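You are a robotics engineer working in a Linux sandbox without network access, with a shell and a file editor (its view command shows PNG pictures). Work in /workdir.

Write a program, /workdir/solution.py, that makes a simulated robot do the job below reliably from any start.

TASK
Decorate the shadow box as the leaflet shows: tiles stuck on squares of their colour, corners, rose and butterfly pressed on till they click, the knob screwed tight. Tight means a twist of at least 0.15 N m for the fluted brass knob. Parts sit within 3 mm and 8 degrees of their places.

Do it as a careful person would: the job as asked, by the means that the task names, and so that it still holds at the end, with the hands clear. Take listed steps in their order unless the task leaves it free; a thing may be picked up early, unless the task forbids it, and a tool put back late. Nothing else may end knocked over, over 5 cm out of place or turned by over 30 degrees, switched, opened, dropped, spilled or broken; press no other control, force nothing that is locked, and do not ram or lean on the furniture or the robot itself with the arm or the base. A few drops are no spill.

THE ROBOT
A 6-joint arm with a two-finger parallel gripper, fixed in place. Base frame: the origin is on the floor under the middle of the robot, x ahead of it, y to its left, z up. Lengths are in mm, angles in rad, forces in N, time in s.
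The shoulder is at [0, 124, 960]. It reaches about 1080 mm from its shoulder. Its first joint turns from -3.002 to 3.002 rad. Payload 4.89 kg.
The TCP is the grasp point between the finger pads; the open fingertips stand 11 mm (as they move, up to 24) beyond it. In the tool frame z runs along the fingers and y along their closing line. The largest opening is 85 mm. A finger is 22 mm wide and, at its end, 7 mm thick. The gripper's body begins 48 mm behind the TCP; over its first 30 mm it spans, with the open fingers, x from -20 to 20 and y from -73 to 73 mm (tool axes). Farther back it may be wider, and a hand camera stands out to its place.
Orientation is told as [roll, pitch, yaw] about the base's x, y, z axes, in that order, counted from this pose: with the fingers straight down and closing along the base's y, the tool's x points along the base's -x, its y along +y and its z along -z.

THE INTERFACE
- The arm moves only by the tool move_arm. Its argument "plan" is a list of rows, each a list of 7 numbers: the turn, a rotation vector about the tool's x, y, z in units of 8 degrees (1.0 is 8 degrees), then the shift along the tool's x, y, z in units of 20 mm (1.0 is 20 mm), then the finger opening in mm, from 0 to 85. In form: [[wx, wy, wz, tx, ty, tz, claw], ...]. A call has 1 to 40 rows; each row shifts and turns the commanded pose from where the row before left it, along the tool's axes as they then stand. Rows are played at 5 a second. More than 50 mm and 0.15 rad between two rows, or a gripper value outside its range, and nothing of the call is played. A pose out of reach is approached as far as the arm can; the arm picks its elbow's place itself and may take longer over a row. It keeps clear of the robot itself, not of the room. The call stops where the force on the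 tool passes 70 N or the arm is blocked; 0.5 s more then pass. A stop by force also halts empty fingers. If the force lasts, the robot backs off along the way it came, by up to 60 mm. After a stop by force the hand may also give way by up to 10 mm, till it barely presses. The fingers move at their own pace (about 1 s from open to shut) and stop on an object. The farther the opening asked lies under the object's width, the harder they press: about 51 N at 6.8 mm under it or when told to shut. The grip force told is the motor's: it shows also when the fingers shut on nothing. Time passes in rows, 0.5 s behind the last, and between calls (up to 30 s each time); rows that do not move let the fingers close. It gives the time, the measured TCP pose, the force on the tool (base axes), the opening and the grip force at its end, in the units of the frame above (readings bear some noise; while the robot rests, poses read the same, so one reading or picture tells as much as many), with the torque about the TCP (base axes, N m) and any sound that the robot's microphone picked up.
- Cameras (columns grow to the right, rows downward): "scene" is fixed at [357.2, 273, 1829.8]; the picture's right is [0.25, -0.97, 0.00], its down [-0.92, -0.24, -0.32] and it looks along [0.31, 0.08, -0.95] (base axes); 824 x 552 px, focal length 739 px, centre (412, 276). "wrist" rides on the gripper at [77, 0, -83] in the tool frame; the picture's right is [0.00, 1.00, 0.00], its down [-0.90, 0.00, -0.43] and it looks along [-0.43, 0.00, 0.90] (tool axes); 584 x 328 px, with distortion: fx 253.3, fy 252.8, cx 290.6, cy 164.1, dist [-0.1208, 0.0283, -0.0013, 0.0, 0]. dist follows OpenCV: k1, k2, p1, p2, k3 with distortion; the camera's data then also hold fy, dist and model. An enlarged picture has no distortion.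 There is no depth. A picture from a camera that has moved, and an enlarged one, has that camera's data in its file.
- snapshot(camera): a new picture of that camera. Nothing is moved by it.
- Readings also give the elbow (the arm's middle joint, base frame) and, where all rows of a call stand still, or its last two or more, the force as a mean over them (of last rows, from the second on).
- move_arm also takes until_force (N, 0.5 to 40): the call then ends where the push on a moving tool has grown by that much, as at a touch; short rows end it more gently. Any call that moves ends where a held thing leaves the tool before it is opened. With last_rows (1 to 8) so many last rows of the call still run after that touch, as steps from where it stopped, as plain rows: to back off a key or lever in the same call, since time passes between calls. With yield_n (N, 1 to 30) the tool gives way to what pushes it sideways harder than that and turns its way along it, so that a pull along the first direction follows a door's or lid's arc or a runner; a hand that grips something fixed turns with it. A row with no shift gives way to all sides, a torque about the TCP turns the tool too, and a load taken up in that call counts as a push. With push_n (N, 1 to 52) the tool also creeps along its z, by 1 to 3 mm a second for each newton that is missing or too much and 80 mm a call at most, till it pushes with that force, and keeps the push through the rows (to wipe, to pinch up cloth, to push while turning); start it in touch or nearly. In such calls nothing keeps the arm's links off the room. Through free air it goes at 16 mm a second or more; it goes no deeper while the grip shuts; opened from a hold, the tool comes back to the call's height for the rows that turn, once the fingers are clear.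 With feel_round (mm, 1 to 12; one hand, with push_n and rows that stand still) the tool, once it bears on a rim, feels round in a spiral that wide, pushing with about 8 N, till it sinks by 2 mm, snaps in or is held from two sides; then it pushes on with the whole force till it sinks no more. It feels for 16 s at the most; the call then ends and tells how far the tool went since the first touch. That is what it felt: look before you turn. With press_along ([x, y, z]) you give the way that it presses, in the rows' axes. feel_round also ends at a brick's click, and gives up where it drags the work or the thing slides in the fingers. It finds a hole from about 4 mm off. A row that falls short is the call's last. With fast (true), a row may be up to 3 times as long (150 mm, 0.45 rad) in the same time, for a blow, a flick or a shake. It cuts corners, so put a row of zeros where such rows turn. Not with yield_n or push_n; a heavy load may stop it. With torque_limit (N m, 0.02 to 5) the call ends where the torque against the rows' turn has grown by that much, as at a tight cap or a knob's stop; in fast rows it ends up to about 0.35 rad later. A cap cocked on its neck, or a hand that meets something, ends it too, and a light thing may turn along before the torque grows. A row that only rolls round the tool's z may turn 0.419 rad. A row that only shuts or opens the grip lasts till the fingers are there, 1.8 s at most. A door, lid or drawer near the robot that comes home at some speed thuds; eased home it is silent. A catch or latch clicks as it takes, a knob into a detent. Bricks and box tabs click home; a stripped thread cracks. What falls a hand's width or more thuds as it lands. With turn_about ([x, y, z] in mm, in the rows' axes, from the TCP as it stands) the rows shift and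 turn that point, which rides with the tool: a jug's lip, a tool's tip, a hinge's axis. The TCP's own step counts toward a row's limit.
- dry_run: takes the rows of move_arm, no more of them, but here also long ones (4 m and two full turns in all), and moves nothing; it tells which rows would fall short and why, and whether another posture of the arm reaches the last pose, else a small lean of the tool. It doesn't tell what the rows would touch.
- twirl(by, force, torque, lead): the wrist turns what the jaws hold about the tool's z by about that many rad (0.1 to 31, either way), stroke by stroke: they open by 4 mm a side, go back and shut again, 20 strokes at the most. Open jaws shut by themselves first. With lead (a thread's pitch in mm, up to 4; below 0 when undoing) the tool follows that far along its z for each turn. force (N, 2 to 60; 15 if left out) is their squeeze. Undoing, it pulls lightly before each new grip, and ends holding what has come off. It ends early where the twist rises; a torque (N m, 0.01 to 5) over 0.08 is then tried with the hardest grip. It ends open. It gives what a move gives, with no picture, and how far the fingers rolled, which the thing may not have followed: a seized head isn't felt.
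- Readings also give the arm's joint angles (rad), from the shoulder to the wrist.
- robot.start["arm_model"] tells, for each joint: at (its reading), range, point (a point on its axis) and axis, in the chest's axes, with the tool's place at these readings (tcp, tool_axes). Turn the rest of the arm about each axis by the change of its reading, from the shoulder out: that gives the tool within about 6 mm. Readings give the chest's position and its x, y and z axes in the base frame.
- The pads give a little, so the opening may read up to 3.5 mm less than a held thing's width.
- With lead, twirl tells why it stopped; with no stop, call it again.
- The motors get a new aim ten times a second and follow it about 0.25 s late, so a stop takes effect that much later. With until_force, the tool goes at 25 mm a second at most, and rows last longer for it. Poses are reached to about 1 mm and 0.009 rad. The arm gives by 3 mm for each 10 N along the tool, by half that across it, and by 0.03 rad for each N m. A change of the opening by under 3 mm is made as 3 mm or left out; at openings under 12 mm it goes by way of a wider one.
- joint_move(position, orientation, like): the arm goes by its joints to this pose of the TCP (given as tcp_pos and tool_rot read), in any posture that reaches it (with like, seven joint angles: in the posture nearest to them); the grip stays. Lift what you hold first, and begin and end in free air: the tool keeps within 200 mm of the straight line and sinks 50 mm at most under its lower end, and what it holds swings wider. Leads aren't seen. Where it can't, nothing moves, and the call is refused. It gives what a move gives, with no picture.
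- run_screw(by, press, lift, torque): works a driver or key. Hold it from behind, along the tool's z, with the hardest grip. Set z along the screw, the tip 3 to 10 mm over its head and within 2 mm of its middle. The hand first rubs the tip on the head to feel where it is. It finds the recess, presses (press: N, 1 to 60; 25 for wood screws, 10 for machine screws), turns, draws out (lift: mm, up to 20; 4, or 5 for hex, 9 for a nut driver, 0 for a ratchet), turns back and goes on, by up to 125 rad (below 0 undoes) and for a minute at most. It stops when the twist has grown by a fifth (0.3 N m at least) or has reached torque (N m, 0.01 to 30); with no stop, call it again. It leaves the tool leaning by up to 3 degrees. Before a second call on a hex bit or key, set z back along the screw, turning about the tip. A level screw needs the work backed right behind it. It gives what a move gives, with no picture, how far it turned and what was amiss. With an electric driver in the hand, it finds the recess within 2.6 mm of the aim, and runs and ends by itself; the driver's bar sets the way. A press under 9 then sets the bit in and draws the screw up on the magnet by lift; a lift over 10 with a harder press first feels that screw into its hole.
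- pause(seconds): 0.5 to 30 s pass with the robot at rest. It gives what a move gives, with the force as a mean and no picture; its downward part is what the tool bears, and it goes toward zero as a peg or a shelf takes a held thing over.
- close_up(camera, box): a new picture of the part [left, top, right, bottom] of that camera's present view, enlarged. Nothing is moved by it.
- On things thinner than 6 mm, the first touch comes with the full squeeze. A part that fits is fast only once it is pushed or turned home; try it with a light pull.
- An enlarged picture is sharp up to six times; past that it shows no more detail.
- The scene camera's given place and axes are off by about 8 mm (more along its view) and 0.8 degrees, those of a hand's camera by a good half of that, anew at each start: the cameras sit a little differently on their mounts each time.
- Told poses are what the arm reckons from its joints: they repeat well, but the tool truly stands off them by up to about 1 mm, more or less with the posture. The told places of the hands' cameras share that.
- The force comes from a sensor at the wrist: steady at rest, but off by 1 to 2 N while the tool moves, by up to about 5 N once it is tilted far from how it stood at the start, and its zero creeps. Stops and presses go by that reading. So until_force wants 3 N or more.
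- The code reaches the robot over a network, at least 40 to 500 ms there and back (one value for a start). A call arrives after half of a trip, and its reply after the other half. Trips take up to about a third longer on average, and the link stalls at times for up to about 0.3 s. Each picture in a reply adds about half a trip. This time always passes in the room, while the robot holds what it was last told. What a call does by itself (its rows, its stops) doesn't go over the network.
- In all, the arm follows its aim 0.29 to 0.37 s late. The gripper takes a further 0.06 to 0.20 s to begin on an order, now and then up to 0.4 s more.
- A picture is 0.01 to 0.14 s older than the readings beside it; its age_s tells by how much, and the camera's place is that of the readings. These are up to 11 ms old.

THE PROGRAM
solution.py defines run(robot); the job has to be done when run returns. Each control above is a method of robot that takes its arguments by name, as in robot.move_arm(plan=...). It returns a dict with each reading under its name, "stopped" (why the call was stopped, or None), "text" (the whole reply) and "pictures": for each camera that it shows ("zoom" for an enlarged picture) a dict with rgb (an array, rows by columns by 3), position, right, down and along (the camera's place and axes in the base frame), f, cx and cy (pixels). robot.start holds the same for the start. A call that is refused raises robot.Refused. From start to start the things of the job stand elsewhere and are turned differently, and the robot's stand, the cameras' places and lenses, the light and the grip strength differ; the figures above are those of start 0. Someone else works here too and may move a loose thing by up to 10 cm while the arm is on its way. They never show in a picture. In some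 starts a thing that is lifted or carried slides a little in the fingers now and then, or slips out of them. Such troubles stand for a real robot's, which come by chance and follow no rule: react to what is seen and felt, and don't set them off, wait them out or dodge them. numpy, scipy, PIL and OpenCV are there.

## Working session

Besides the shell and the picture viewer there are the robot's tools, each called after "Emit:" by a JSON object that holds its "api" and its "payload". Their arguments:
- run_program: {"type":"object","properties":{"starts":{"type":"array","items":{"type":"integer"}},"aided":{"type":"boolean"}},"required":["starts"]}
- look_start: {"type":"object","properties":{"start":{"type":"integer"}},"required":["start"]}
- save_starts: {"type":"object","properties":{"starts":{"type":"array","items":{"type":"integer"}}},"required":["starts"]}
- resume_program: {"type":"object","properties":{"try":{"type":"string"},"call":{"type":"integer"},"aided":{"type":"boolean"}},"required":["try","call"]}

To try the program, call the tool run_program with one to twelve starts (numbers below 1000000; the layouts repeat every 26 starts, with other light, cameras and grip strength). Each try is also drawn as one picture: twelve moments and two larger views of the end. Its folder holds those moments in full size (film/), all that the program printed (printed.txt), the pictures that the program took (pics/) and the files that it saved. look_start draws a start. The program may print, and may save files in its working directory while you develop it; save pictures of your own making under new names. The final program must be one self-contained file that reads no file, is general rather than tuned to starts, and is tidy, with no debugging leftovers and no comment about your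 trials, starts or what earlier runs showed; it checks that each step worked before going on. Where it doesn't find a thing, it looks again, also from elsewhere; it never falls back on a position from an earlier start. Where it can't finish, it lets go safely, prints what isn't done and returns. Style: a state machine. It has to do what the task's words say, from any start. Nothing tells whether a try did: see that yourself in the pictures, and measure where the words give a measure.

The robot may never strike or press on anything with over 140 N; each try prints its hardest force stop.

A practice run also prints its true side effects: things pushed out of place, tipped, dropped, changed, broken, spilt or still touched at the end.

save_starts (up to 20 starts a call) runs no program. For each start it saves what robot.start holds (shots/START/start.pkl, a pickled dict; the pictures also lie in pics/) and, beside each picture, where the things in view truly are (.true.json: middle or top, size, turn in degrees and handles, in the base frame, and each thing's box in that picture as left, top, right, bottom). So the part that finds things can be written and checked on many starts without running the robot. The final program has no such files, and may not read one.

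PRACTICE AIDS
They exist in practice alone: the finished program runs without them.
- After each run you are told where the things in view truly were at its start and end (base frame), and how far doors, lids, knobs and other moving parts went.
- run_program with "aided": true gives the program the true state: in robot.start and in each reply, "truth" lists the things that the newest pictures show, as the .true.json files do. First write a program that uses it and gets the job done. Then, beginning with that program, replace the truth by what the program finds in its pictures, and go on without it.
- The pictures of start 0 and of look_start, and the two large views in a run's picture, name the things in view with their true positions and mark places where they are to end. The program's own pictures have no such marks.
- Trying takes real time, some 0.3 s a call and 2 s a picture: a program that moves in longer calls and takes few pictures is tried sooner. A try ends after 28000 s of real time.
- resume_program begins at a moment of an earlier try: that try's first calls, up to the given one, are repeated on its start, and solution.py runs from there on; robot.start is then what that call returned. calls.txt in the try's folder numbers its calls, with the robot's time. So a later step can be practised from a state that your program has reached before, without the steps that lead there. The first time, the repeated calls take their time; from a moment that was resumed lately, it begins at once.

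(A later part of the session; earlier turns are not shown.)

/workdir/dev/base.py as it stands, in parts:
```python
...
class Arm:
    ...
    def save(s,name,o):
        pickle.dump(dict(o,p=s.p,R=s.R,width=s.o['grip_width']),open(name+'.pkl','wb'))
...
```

```bash
cd /workdir; awk '$1>=950 && $1<=1130' runs/071_start2029/calls.txt | grep -v move_arm | tr '\n' ';' | cut -c1-3000; echo; cat src/90_job.py
```

```text
953 1795.7 s close_up;954 1796.3 s close_up;955 1796.8 s close_up;973 1830.7 s close_up;974 1831.3 s close_up;976 1835.6 s close_up;978 1839.2 s close_up;981 1848.0 s close_up;988 1861.8 s close_up;989 1862.3 s close_up;990 1862.9 s close_up;1003 1890.8 s close_up;1004 1891.4 s close_up;1006 1896.9 s close_up;1008 1900.2 s close_up;1011 1907.1 s close_up;1018 1920.7 s close_up;1019 1921.3 s close_up;1040 2022.9 s twirl;1041 2088.7 s twirl;1042 2125.3 s twirl;1057 2153.9 s close_up;1058 2154.5 s close_up;1060 2160.0 s close_up;1062 2163.6 s close_up;1065 2170.8 s close_up;1072 2187.9 s close_up;1073 2188.4 s close_up;1074 2189.0 s close_up;1089 2215.9 s close_up;1090 2216.5 s close_up;1092 2225.8 s close_up;1094 2229.1 s close_up;1097 2236.1 s close_up;1107 2255.8 s close_up;1109 2262.4 s close_up;1111 2269.1 s close_up;1113 2276.3 s close_up;1115 2283.7 s close_up;1117 2287.2 s close_up;1121 2299.6 s close_up;1123 2307.5 s close_up;1125 2312.9 s close_up;1129 2326.2 s close_up;

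# ---------------------------------------------------------------- the job

PATIENCE = 180  # states gone through for one place before giving up
SURE = 2.0  # the score of a part that the robot itself has just put somewhere
PARKINGS = ((0, 200), (0.6, 200), (-0.1, 400), (-0.7, 200))  # the hand's bearing and height, from the shoulder
ORNAMENT_SIDE = ((-70, 330), (130, 330))
TILE_SIDE = ((130, -300), (-70, -300))
ELSEWHERE = ((-60, 0), (-40, 450), (240, -340), (240, 330))


class State(Enum):
    FIND_BOX = auto()
    MAKE_WAY = auto()
    SURVEY = auto()
    CHOOSE = auto()
    SEARCH = auto()
    LOCATE = auto()
    DRAG = auto()
    PICK = auto()
    LAY_DOWN = auto()
    AIM = auto()
    FASTEN = auto()
    PRESS = auto()
    RESCREW = auto()
    CHECK = auto()
    REVIEW = auto()
    RECOVER = auto()
    LEAVE = auto()
    DONE = auto()


class Job:
    """The state machine: each state is a method that gives the next state."""

    def __init__(self, robot):
        self.robot = robot
        self.arm = Arm(robot)
        self.bench = Bench(np.eye(4), np.eye(4))
        self.planner = Planner(self.arm, self.bench)
        self.eyes = Eyes(robot, self.arm, self.bench, self.planner)
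        self.hand = Hand(robot, self.arm, self.planner)
        self.part = self.place = self.way_round = self.last_grip = None
        self.effort = 0
        self.searches = 0
        self.troubles = []
        self.unreviewed = []
        self.parkings = list(PARKINGS)

    def run(self):
        state = State.FIND_BOX
        while state is not State.DONE:
            self.effort += 1
            if self.effort > PATIENCE:
                state = State.LEAVE
            try:
                state = getattr(self, state.name.lower())()
            except (Setback, self.robot.Refused) as why:
                print(f"{state.name}: {why}")
                state = State.DONE if state is State.LEAVE else State.RECOVER
        missing = [place.kind.name for place in self.bench.places if not place.done]
        print(f"Not done: {', '.join(missing) or 'anything'}." if missing or not self.bench.places
              else "The box is decorated.")

    @property
    def seat(self):
        """The pose that the present part is to have."""
        return self.bench.box @ self.way_round

    def open_places(self, kind=None):
        """The empty places of the leaflet's present step."""
        places = [place for place in self.bench.places if not place.done]
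        return [place for place in places if place.step == places[0].step and kind in (None, place.kind)]

    def trouble_with(self, part):
        """How often an attempt at this part, as it now lies, has failed."""
        changes = [difference(other.pose, part.pose) for other in self.troubles if other.kind is part.kind]
        if part.kind is TRIM:
            changes = [change for change in changes if abs(wrap(change[5], np.pi)) < 0.2]
        return sum(np.linalg.norm(change[:2]) < 15 for change in changes)

    def find_box(self):
        if not self.eyes.find_box():
            return State.MAKE_WAY
        colours = self.eyes.study_box()
        self.eyes.study_boards()
        self.bench.places = leaflet(colours)
        self.unreviewed = [place for place in self.bench.places if place.kind.tile]
        return State.SURVEY

    def make_way(self):
        """The arm may hide the box from the fixed camera: it is drawn in, each time to another side."""
        arm = self.arm
        if not self.parkings:
            print("The box is not in sight.")
            return State.LEAVE
        bearing, rise = self.parkings.pop(0)
        parked = arm.kinematics.pose(arm.kinematics.base + 380 * heading(bearing) + rise * UP, -UP, 0)
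        arm.move(self.planner.above(arm.aim, max(parked[2, 3] - arm.aim[2, 3], 0)), parked, step=25.0)
        return State.FIND_BOX

    def survey(self):
        for x, y in ORNAMENT_SIDE + TILE_SIDE:
            self.eyes.survey(apply(self.bench.desk, (x, y, 0)))
        return State.CHOOSE

    def choose(self):
        self.part = None
        if not self.open_places():
            return State.REVIEW if self.unreviewed else State.LEAVE
        parts = [part for part in self.bench.loose
                 if self.open_places(part.kind) and part.score > LIKELY and self.trouble_with(part) < 4]
        if not parts:
            return State.SEARCH
        self.part = max(parts, key=lambda part: part.score - 0.3 * self.trouble_with(part))
        return State.LOCATE

    def search(self):
        sides = TILE_SIDE + ELSEWHERE + ORNAMENT_SIDE
        looks = list(product((0, 1.4, -1.4), sides if self.open_places()[0].kind.tile else sides[::-1]))
        if self.searches == len(looks):
            print(f"No {self.open_places()[0].kind.name} is to be found.")
            return State.LEAVE
        turn, (x, y) = looks[self.searches]
        self.searches += 1
        if self.searches % len(sides) == 0:
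            self.troubles = []
        self.eyes.survey(apply(self.bench.desk, (x, y, 0)), turn, {place.kind for place in self.open_places()})
        return State.CHOOSE

    def locate(self):
        self.arm.claw = 85.0
        self.eyes.locate(self.part, self.trouble_with(self.part))
        return State.PICK

    def drag(self):
        part = self.part
        tool, point, step = self.planner.drag(part)
        self.hand.drag(tool, point, step)
        self.troubles.append(Part(part.kind, part.pose))
        part.pose, part.score = slid(part.pose, point, step), SURE
        return State.CHOOSE

    def pick(self):
        part, kind = self.part, self.part.form
        tool = self.planner.grasp(part, self.open_places(part.kind))
        failures = self.trouble_with(part)
        if tool is None or failures == 2:
            return State.DRAG
        opening = opening_for(kind, inverse(tool) @ part.pose)
        self.hand.reach_for(tool, opening)
        seen, agreement = self.eyes.glance(*kind.face, part.pose, turns=kind.symmetry <= 4)
        if agreement < (0.35 if failures else 0.5) or np.linalg.norm(seen[:3, 3] - part.pose[:3, 3]) > 3:
            raise Setback(f"the {kind.name} is not where it was")
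        self.hand.take(kind, seen @ inverse(part.pose) @ tool, seen)
        self.bench.loose.remove(part)
        level = tilt_of(part.pose) < (0.13 if part.score == SURE else 0.01)
        askew = opening > kind.width + 3 * GAP
        return State.AIM if kind.tile or level and not askew else State.LAY_DOWN

    def lay_down(self):
        self.bench.loose.append(Part(self.part.kind, self.hand.lay_down(), SURE))
        return State.CHOOSE

    def aim(self):
        hand, kind, fixed = self.hand, self.part.kind, self.bench.fixed()
        options = [(cost, seat, place) for place in self.open_places(kind)
                   for cost, seat in self.planner.seatings(place, hand.held, fixed)]
        if not options or lean_of(hand.held) > STRAIGHT:
            return State.LAY_DOWN
        _, self.way_round, self.place = min(options, key=lambda option: option[0])
        tool = self.seat @ inverse(hand.held)
        hand.carry(self.planner.above(tool @ frame((0, 32, 0) if kind is TRIM else (-18, 0, 0)), 55))
        box = self.eyes.box_near(self.place)
        if box is None:
            self.eyes.find_box_again(hand.load)
            return State.AIM
        self.bench.box = self.eyes.box_by_mark(box, self.place)
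        held, agreement = self.eyes.in_hand(kind, hand.held)
        if agreement < 0.5:
            raise Setback(f"the {kind.name} has slid in the fingers")
        hand.held = held
        return State.FASTEN

    def fasten(self):
        hand, kind = self.hand, self.part.kind
        if not kind.tile:
            hand.put_on(self.seat, self.place.entry)
        elif not hand.set_tile(self.seat):
            return State.AIM
        if kind is KNOB:
            hand.screw()
        elif kind in CLICKS:
            hand.press_home()
            self.arm.bear(TOUCH)
        self.part.pose, self.last_grip = self.seat, self.arm.pose
        if kind is TRIM or kind in CLICKS and hand.clicked:
            hand.let_go()
            return State.CHECK
        hand.let_go(kind.shape.height - kind.floor + 12)
        return State.PRESS

    def press(self):
        hand, kind = self.hand, self.part.kind
        excess = hand.dab(self.seat) if kind.tile else hand.press_with_fingertips(self.seat)
        if kind in CLICKS and not hand.clicked:
            raise Setback(f"the {kind.name} does not click")
        if excess > 2.8 and kind is KNOB:
            return State.RESCREW
        if excess > 2.8:
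            raise Setback(f"the {kind.name} stands too high")
        return State.CHECK

    def rescrew(self):
        self.effort += PATIENCE // 3
        self.hand.screw_again(self.last_grip)
        self.hand.let_go()
        return State.PRESS

    def check(self):
        self.verify(2.3 if self.part.kind.tile else 4)
        self.place.done = True
        self.effort = self.searches = 0
        return State.CHOOSE

    def review(self):
        """Tiles are only glued on, so each is looked at again after all the pressing and turning."""
        self.place = self.unreviewed.pop()
        self.way_round = self.place.seat
        self.eyes.overlook(self.seat[:3, 3])
        self.part, self.place.done = Part(self.place.kind, self.seat), False
        self.verify(3.2)
        self.place.done = True
        return State.CHOOSE

    def verify(self, tolerance):
        """Makes sure that the present part shows in its place."""
        kind = self.part.kind
        box = self.eyes.box_near(self.place)
        if box is None:
            self.eyes.find_box_again(NOTHING)
        else:
            self.bench.box = box
        seen, agreement = self.eyes.on_seat(kind, self.seat)
        error = difference(seen, self.seat)
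        if np.linalg.norm(error[:3]) > tolerance or abs(error[5]) > np.radians(7) or agreement < 0.2:
            if agreement > 0.3:
                self.bench.loose.append(Part(kind, seen, SURE))
                self.part = None
            raise Setback(f"the {kind.name} does not sit in its place")

    def recover(self):
        arm, hand, part = self.arm, self.hand, self.part
        if not self.bench.places:
            return State.MAKE_WAY
        if part is not None:
            last_seen = part.pose if hand.held is None else arm.pose @ hand.held
            if hand.holding:
                hand.lift()
                self.lay_down()
            else:
                self.troubles.append(Part(part.kind, part.pose))
                hand.let_go()
            self.part, arm.claw = None, 85.0
            self.eyes.survey(last_seen[:3, 3], lost={place.kind for place in self.open_places()})
        return State.CHOOSE

    def leave(self):
        arm, hand = self.arm, self.hand
        if hand.holding:
            try:
                hand.lay_down()
            except Setback:
                arm.feel((self.bench.desk[2, 3] - arm.pose[2, 3]) * UP, TOUCH, step=3.0)
        hand.let_go()
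        if self.bench.places:
            over_front = apply(self.bench.desk, (-120, 0, 280))
            arm.move(*self.planner.route(arm.kinematics.pose(over_front, -UP, 0)))
        return State.DONE


def run(robot):
    Job(robot).run()
```

```bash
cd /workdir; sed -n 1050,1290p solution.py
```

```text
LINK_ROOM = (54, 54, 54, 56, 62, 68, 68, 70, 74)  # kept free round each point of Kinematics.links


@lru_cache(maxsize=None)
def grips(kind):
    """Poses of the tool in a part's frame, each with a lift off the ground and a cost; cheapest first."""
    found = []
    rises = (0, 2.5, 5, 7) if kind is KNOB else (0, 1.2, 2.4)
    for closing, lean, spot, rise in product(kind.closings, np.radians(np.arange(-180, 180, 5)), kind.spots, rises):
        if abs(lean) > 1.3 and kind not in (KNOB, ROSE):
            continue
        y = heading(np.radians(closing))
        z = rotation(y * lean) @ -UP
        x = np.cross(y, z)
        tip = np.array([spot, 0, kind.waist]) + (kind.waist - kind.floor) * z
        if abs(lean) <= 1.3 and kind is not KNOB:
            tip += x * np.sign(x[2]) * min(6, 15 * abs(lean))
            tip[2] = kind.floor + 11 * abs(x[2])
        if kind.underside:
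            z[2], tip[2] = -z[2], kind.shape.height - tip[2]
        cost = 10 * angle_between(z, -UP) + 2 * rise / rises[-1] + 0.05 * abs(spot)
        if kind.shape is TRIM_SHAPE:
            cost += 16 * abs(y[0])
        if kind is BUTTERFLY:
            cost += 4 * y[1] ** 2
            tip[2] += 1.5 * ramp(abs(y[1]), 0.3, 0.5)
        tool = frame(tip - tip_length(kind.width) * z, np.column_stack([np.cross(y, z), y, z]))
        found.append((cost, tool, rise))
    return sorted(found, key=lambda grip: grip[0])


def lean_of(held):
    """The angle between the fingers and the axis of a part, from its pose in the tool's frame."""
    return angle_between(held[:3, 2], -UP)


def opening_for(kind, held):
    """How wide the fingers open to go round a part; the trim may be taken askew."""
    skew = np.arcsin(abs(held[1, 0])) if kind.shape is TRIM_SHAPE else 0
    return round((kind.width + 2 * GAP + 14 * np.sin(skew)) / np.cos(skew), 1)


class Planner:
    """Chooses poses and ways that the arm reaches and that touch nothing."""

    def __init__(self, arm, bench):
        self.arm = arm
        self.kinematics = arm.kinematics
        self.bench = bench
        self.link = np.array([ball(radius) for radius in LINK_ROOM])

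    def room(self, tool, terrain, hand):
        """The least room to spare under the hand and the wrist."""
        points, wanted = hand
        links = self.kinematics.links(tool)[:, None] + self.link
        return min((terrain.room(apply(tool, points)) - wanted).min(), terrain.room(links).min())

    def free(self, tool, terrain, hand, margin=6.0):
        return self.kinematics.reaches(tool, margin) and self.room(tool, terrain, hand) >= 0

    def above(self, tool, lift):
        """The pose lifted, and drawn in where the arm would not reach it otherwise."""
        tool = shifted(tool, lift * UP)
        for _ in range(60):
            if self.kinematics.slack(tool) < 2:
                tool = shifted(tool, -2 * self.kinematics.outward(tool[:3, 3]))
        return tool

    def route(self, end, load=NOTHING):
        """Waypoints to a pose: up, across at the lowest safe height, and down."""
        kinematics, start = self.kinematics, self.arm.aim
        terrain = self.bench.crowded(10)
        np.maximum(terrain.cells, self.bench.desk[2, 3] + BOARD_HEIGHT + KNOB_SHAPE.height, out=terrain.cells)
        hand = np.vstack([hand_points(self.arm.width)[0], hand_points(self.arm.claw)[0], load]), 10.0
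        tips = np.array([apply(pose, (0, 0, TIP)) for pose in (start, end)])
        halfway = apply(inverse(self.bench.desk), tips.mean(0))
        front = apply(self.bench.desk, (-70, np.clip(halfway[1], -330, 330), 0))
        for height, detour in sorted(product((55, 70, 90, 115, 150, 200, 260, 330), (0, 1)),
                                     key=lambda option: option[0] + 70 * option[1]):
            heights = np.maximum(tips[:, 2], self.bench.desk[2, 3] + height)
            way = [self.above(pose, lift) for pose, lift in zip((start, end), heights - tips[:, 2])]
            if detour:
                turning = np.r_[front[:2], heights.mean() + TIP]
                way[1:1] = [kinematics.pose(turning, pose[:3, 2], kinematics.roll(pose)) for pose in way]
            legs = (pose for a, b in zip(way, way[1:]) for pose in kinematics.between(a, b, 15))
            if all(kinematics.slack(pose) > 0 and self.room(pose, terrain, hand) >= 0 for pose in legs):
                return way + [end]
        raise Setback("there is no clear way")

    def vantages(self, point, distance, sides=(0.0,), roll=0.0):
        """Tool poses that show a point to the hand camera, at these places across its picture."""
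        kinematics, terrain = self.kinematics, self.bench.crowded(10)
        sight = self.bench.fixed()
        hand = hand_points(self.arm.claw)[0], 22.0
        options = []
        for lean, turn, far in product(np.arange(-0.3, 1.0, 0.1), np.linspace(-2.8, 2.8, 15), (1, 1.3, 1.7)):
            tool = kinematics.pose(point + 150 * UP, unit(np.tan(lean) * kinematics.outward(point) - UP), turn)
            tools = [shifted(tool, point - apply(tool @ MOUNT, far * distance * unit((side / far, -0.18, 1))))
                     for side in sides]
            eyes = np.array([apply(pose, MOUNT[:3, 3]) for pose in tools])
            rays = point + (eyes - point) * np.linspace(0.1, 1, 30)[:, None, None]
            cost = (3 * max(angle_between(eyes.mean(0) - point, UP), 0.3) + abs(lean) + 0.4 * abs(turn - roll)
                    + 2 * (sight.room(rays).min(0) < 8).sum() + 6 * far)
            options.append((cost, tools))
        for _, tools in sorted(options, key=lambda option: option[0]):
            if all(self.free(tool, terrain, hand) for tool in tools):
                return tools
        raise Setback("there is nowhere to look from")

    def seatings(self, place, held, terrain):
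        """The ways round, as poses in the box's frame, in which a part held like this can be put on; best first."""
        kind, found = place.kind, []
        hand = hand_points(kind.width + 2 * GAP)
        for yaw in np.arange(kind.symmetry) * 2 * np.pi / kind.symmetry:
            seat = place.seat @ frame(yaw=yaw)
            tool = self.bench.box @ seat @ inverse(held)
            roll = self.kinematics.roll(tool)
            if abs(roll) < self.kinematics.max_roll - 0.08 and self.free(shifted(tool, 2 * UP), terrain, hand, 10):
                found.append((0.3 * abs(roll), seat))
        return sorted(found, key=lambda option: option[0])

    def grasp(self, part, places):
        """The tool pose in which a part is best taken, if the fingers can get at it."""
        terrains = self.bench.fixed(), self.bench.crowded(3, without=part)
        return self.best_grip(part.form, part.pose, places, terrains)[1]

    def best_grip(self, kind, pose, places, terrains, best_cost=np.inf):
        """The cost and the tool pose of the best grip; best is one that also serves to put the part on."""
        fixed, crowded = terrains
        shut = hand_points(kind.width)
        best = None
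        for cost, grip, rise in grips(kind):
            if cost >= best_cost:
                break
            tool = shifted(pose @ grip, rise * UP)
            if tool[2, 2] > -0.4 or not self.free(tool, fixed, shut):
                continue
            held = inverse(tool) @ pose
            hand = hand_points(opening_for(kind, held))
            way_in = [tool @ frame((0, 0, -back)) for back in (0, 8, 20, HOVER)]
            cost += 0.3 * abs(self.kinematics.roll(tool)) + 0.5 * angle_between(tool[:3, 2], -UP)
            if cost >= best_cost or not all(self.free(step, fixed, hand) for step in way_in):
                continue
            cost += 2 * max((crowded.room(apply(step, hand[0])) < 0).sum() for step in way_in)
            direct = places if lean_of(held) < STRAIGHT else []
            cost += min((seat[0] for place in direct for seat in self.seatings(place, held, fixed)), default=4)
            camera_beneath = held[0, 2] < 0 and lean_of(held) > 1
            cost += 8 * camera_beneath
            if cost < best_cost:
                best_cost, best = cost, tool
        return best_cost, best

    def fingertips_on(self, point, step, terrain, least_lean=0.0):
        """The most upright tool pose in which the shut fingertips can touch a point and take it a step along."""
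        kinematics, hand = self.kinematics, hand_points(0)
        leans = np.arange(least_lean, 1.1, 0.15)
        for lean, side, roll in product(leans, (0, 0.7, -0.7), (0, 0.8, -0.8, 1.6, -1.6, 2.4, -2.4)):
            outward = rotation(UP * (side - step[5] / 2)) @ kinematics.outward(point)
            tool = kinematics.pose(point, unit(np.tan(lean) * outward - UP), roll)
            tips = apply(tool, grid([-11, 11], [-7, 7], [tip_length(0)]))
            tool = shifted(tool, point - tips[tips[:, 2] < tips[:, 2].min() + 0.5].mean(0))
            if all(self.free(shifted(slid(tool, point, step * share), up * UP), terrain, hand)
                   for share, up in ((0, 1), (1, 1), (0.5, 1), (0, 20))):
                return tool
        return None

    def ways_out(self, part, obstacles):
        """The steps that would take a part onto open ground where the fingers get at it."""
        kind, crowded = part.form, self.bench.crowded(2, without=part)
        some_grips = [(shifted(grip, rise * UP), hand_points(opening_for(kind, inverse(grip))))
                      for _, grip, rise in grips(kind)[::1 + len(grips(kind)) // 120]]
        shifts, turns = np.arange(-75, 76, 15), np.arange(-1.5, 1.6, 0.3) if kind is TRIM else [0]
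        steps = grid(shifts, shifts, [0], [0], [0], turns)
        poses = [nudged(part.pose, step) for step in steps]
        return steps[[obstacles.overlap(kind.shape, pose) < 0.05 and self.bench.on_table(pose[:3, 3], 25)
                      and any(self.free(pose @ grip, crowded, hand) for grip, hand in some_grips) for pose in poses]]

    def drag(self, part):
        """How to slide a part toward where the fingers get at it: the tool's pose, the spot touched, its step."""
        kind, obstacles = part.kind, self.bench.crowded(0, without=part)
        toward_robot = np.r_[-150 * self.kinematics.outward(part.pose[:3, 3]), 0, 0, 0]
        goals = np.vstack([self.ways_out(part, obstacles), toward_robot])
        top, options = kind.shape.height * (tilt_of(part.pose) < 2), []
        for length, spot, way in product((25, 45), (0, -48, 48) if kind is TRIM else (0,), np.radians(ANY_WAY)):
            point, shift = apply(part.pose, (spot, 0, top)), length * heading(way)
            trailing = np.cross(spot * part.pose[:3, 0], shift)[2] / (spot ** 2 + kind.shape.radius ** 2 / 2)
            step = np.r_[shift, trailing * UP]
            sweep = [slid(part.pose, point, step * share) for share in (0.25, 0.5, 0.75, 1)]
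            left = np.linalg.norm((goals - difference(sweep[-1], part.pose)) * (1, 1, 1, 0, 0, 60), axis=1)
            overlap = np.mean([obstacles.overlap(kind.shape, pose) for pose in sweep])
            if overlap < 1 and self.bench.on_table(sweep[-1][:3, 3], 25):
                options.append((np.sort(left)[:12].mean() + 150 * overlap, point, step))
        for _, point, step in sorted(options, key=lambda option: option[0]):
            tool = self.fingertips_on(point, step, obstacles)
            if tool is not None:
                return tool, point, step
        raise Setback(f"the fingers cannot get at the {kind.name}")

    def clear_spots(self, kind, near, terrain):
        """Spots of level ground in easy reach on which a part may be laid, best first."""
        bench, kinematics = self.bench, self.kinematics
        local = grid(np.arange(-120, 81, 12), np.arange(-440, 441, 12), [0])
        spots = apply(bench.desk, local)
        spots[:, 2] = terrain.height(spots)
        level = terrain.level_round(spots)
        costs = (np.linalg.norm(spots - near, axis=1) + abs(local[:, 0] + 30)
                 + 25 * np.maximum(max(kind.shape.radius + 10, 45) - level, 0))
        return [spots[k] for k in np.argsort(costs)
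                if level[k] > kind.width / 2 + 3 and not bench.over_box(spots[k])
                and spots[k, 2] < bench.desk[2, 3] + BOARD_HEIGHT + 1
                and kinematics.slack(kinematics.pose(spots[k] + 40 * UP, -UP, 0)) > 25]

    def resting_place(self, kind, held):
        """A tool pose that lays the held part down upright, else so that it tips upright, else anyhow."""
        kinematics, terrain = self.kinematics, self.bench.crowded(4)
        hand = hand_points(kind.width + 2 * GAP)
        spots = self.clear_spots(kind, (self.arm.pose @ held)[:3, 3], terrain)[:120:3]
        hinge = unit(np.cross(inverse(held)[:3, 2], -UP))
        tilts = (0, 0.15, 1.57) if kind is KNOB else (0, 0.5, 0.9, 1.05, 1.15, 1.25, 1.57)
        tilts, fall = (tilts[-1:], kind.shape.radius) if kind.underside else (tilts, 0)
        for tilt, spot in product(tilts + (lean_of(held),), spots):
            options = []
            for yaw in np.radians(ANY_WAY):
                pose = frame(axes=rotation(UP * yaw) @ rotation(hinge * tilt))
                under = np.r_[apply(pose, kind.shape.middle)[:2], apply(pose, kind.shape.corners)[:, 2].min()]
                pose = shifted(pose, spot - under + pose[:3, 2] * (fall, fall, 0))
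                tool = pose @ inverse(held)
                if (tool[2, 2] < -0.25 and abs(terrain.height(apply(pose, kind.shape.points)) - spot[2]).max() < 0.1
                        and all(self.free(shifted(tool, up * UP), terrain, hand) for up in (3, HOVER))):
                    options.append((abs(kinematics.roll(tool)) + 5 * pose[:3, 2] @ kinematics.outward(spot), tool))
            if options:
                return min(options, key=lambda option: option[0])[1]
        raise Setback(f"there is no room to lay the {kind.name} down")


# ---------------------------------------------------------------- looking

AGREES = 0.62
PLAIN = 0.04   # a part with less relief than this shows its underside
LIKELY = 0.42  # the least score of a sighting that is worth a closer look
FADING = 0.27  # what an earlier sighting's score loses with each new look at its spot
```

```bash
cd /workdir; python - <<'E'
from PIL import Image, ImageDraw
import glob,os
fs=sorted(glob.glob('runs/071_start2029/pics/*.png'),key=lambda f:int(os.path.basename(f).split('_')[0]))
fs=[f for f in fs if int(os.path.basename(f).split('_')[0])>=1035]
print([os.path.basename(f) for f in fs])
fs=fs[:30]
M=Image.new('RGB',(330*6,260*5))
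for i,f in enumerate(fs):
    im=Image.open(f).convert('RGB'); im.thumbnail((328,258))
    ImageDraw.Draw(im).text((4,4),os.path.basename(f),fill=(255,0,0))
    M.paste(im,(330*(i%6),260*(i//6)))
M.save('tmp/m2029.png')
E
```

```text
['1039_zoom.png', '1040_zoom.png', '1042_zoom.png', '1044_zoom.png', '1047_zoom.png', '1055_zoom.png', '1056_zoom.png', '1057_zoom.png', '1070_zoom.png', '1071_zoom.png', '1073_zoom.png', '1075_zoom.png', '1078_zoom.png', '1085_zoom.png', '1086_zoom.png', '1126_zoom.png', '1127_zoom.png', '1129_zoom.png', '1131_zoom.png', '1134_zoom.png', '1141_zoom.png', '1142_zoom.png', '1143_zoom.png', '1159_zoom.png', '1160_zoom.png', '1162_zoom.png', '1164_zoom.png', '1167_zoom.png', '1177_zoom.png', '1179_zoom.png', '1181_zoom.png', '1183_zoom.png', '1185_zoom.png', '1187_zoom.png', '1191_zoom.png', '1193_zoom.png', '1195_zoom.png', '1200_zoom.png', '1202_zoom.png', '1204_zoom.png', '1208_zoom.png', '1210_zoom.png', '1212_zoom.png', '1216_zoom.png', '1218_zoom.png', '1220_zoom.png', '1222_zoom.png', '1224_zoom.png', '1226_zoom.png', '1228_zoom.png', '1230_zoom.png', '1234_zoom.png', '1237_zoom.png', '1239_zoom.png', '1243_zoom.png', '1245_zoom.png', '1247_zoom.png', '1251_zoom.png', '1253_zoom.png', '1255_zoom.png', '1259_zoom.png', '1261_zoom.png', '1263_zoom.png', '1265_zoom.png', '1267_zoom.png', '1269_zoom.png', '1271_zoom.png', '1273_zoom.png', '1276_zoom.png', '1278_zoom.png', '1280_zoom.png', '1284_zoom.png', '1286_zoom.png', '1288_zoom.png', '1292_zoom.png', '1294_zoom.png', '1296_zoom.png', '1300_zoom.png', '1302_zoom.png', '1304_zoom.png', '1308_zoom.png', '1310_zoom.png', '1312_zoom.png', '1314_zoom.png', '1316_zoom.png', '1319_zoom.png', '1321_zoom.png', '1323_zoom.png', '1325_zoom.png', '1327_zoom.png', '1329_zoom.png', '1333_zoom.png', '1335_zoom.png',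 '1337_zoom.png', '1341_zoom.png', '1343_zoom.png', '1345_zoom.png', '1349_zoom.png', '1351_zoom.png', '1353_zoom.png', '1357_zoom.png']
```

View /workdir/tmp/m2029.png

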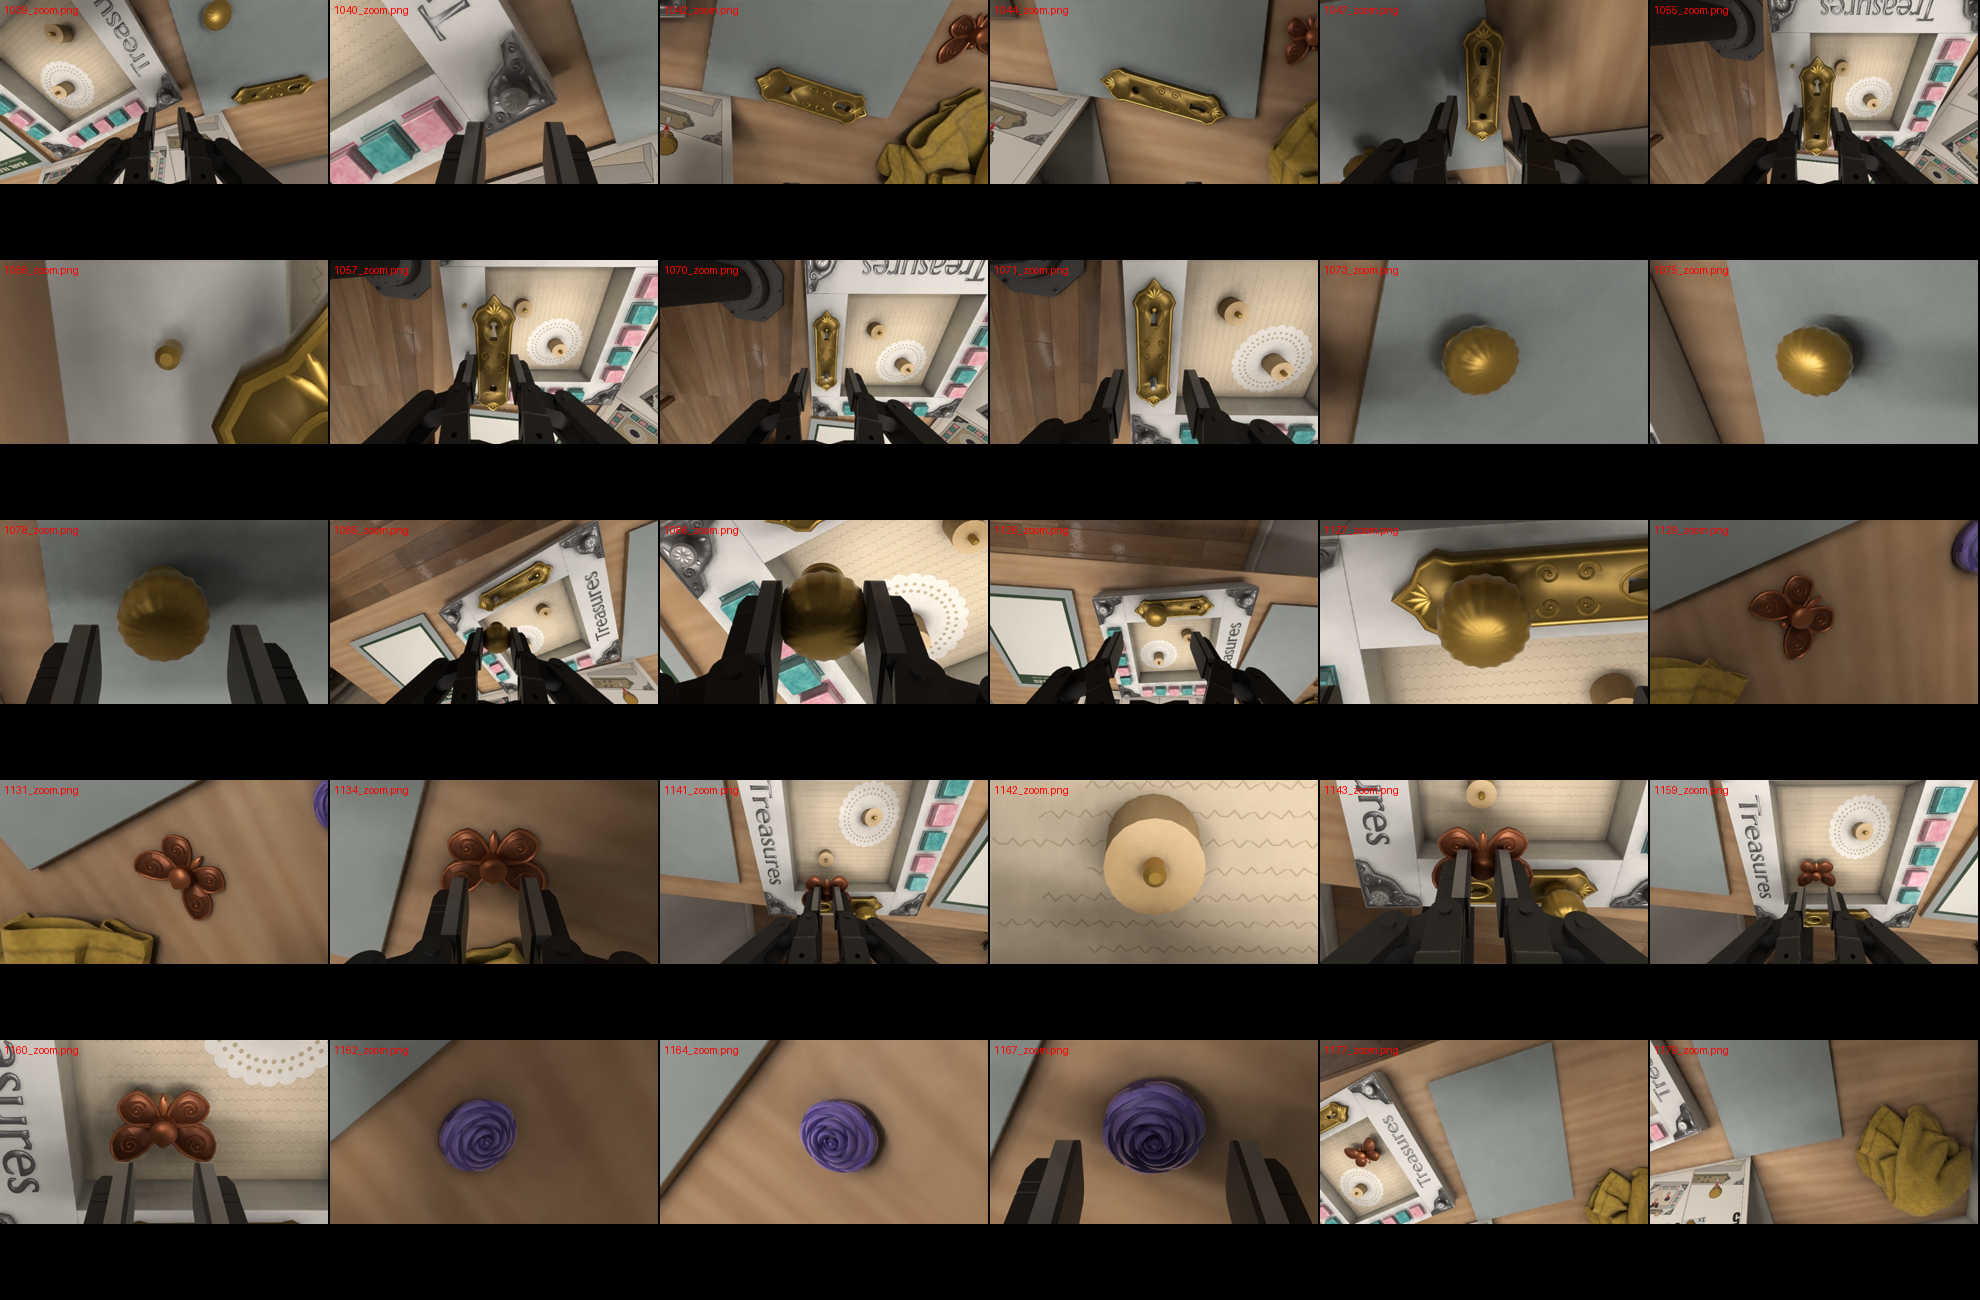

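```bash
cd /workdir; python - <<'E'
from PIL import Image, ImageDraw
import glob,os
fs=sorted(glob.glob('runs/071_start2029/pics/*.png'),key=lambda f:int(os.path.basename(f).split('_')[0]))
fs=[f for f in fs if int(os.path.basename(f).split('_')[0])>=1177]
fs=fs[:20]
M=Image.new('RGB',(400*4,226*5))
for i,f in enumerate(fs):
    im=Image.open(f).convert('RGB'); im.thumbnail((398,224))
    ImageDraw.Draw(im).text((4,4),os.path.basename(f),fill=(255,0,0))
    M.paste(im,(400*(i%4),226*(i//4)))
M.save('tmp/m2029b.png')
E
```

```text
(no output)
```

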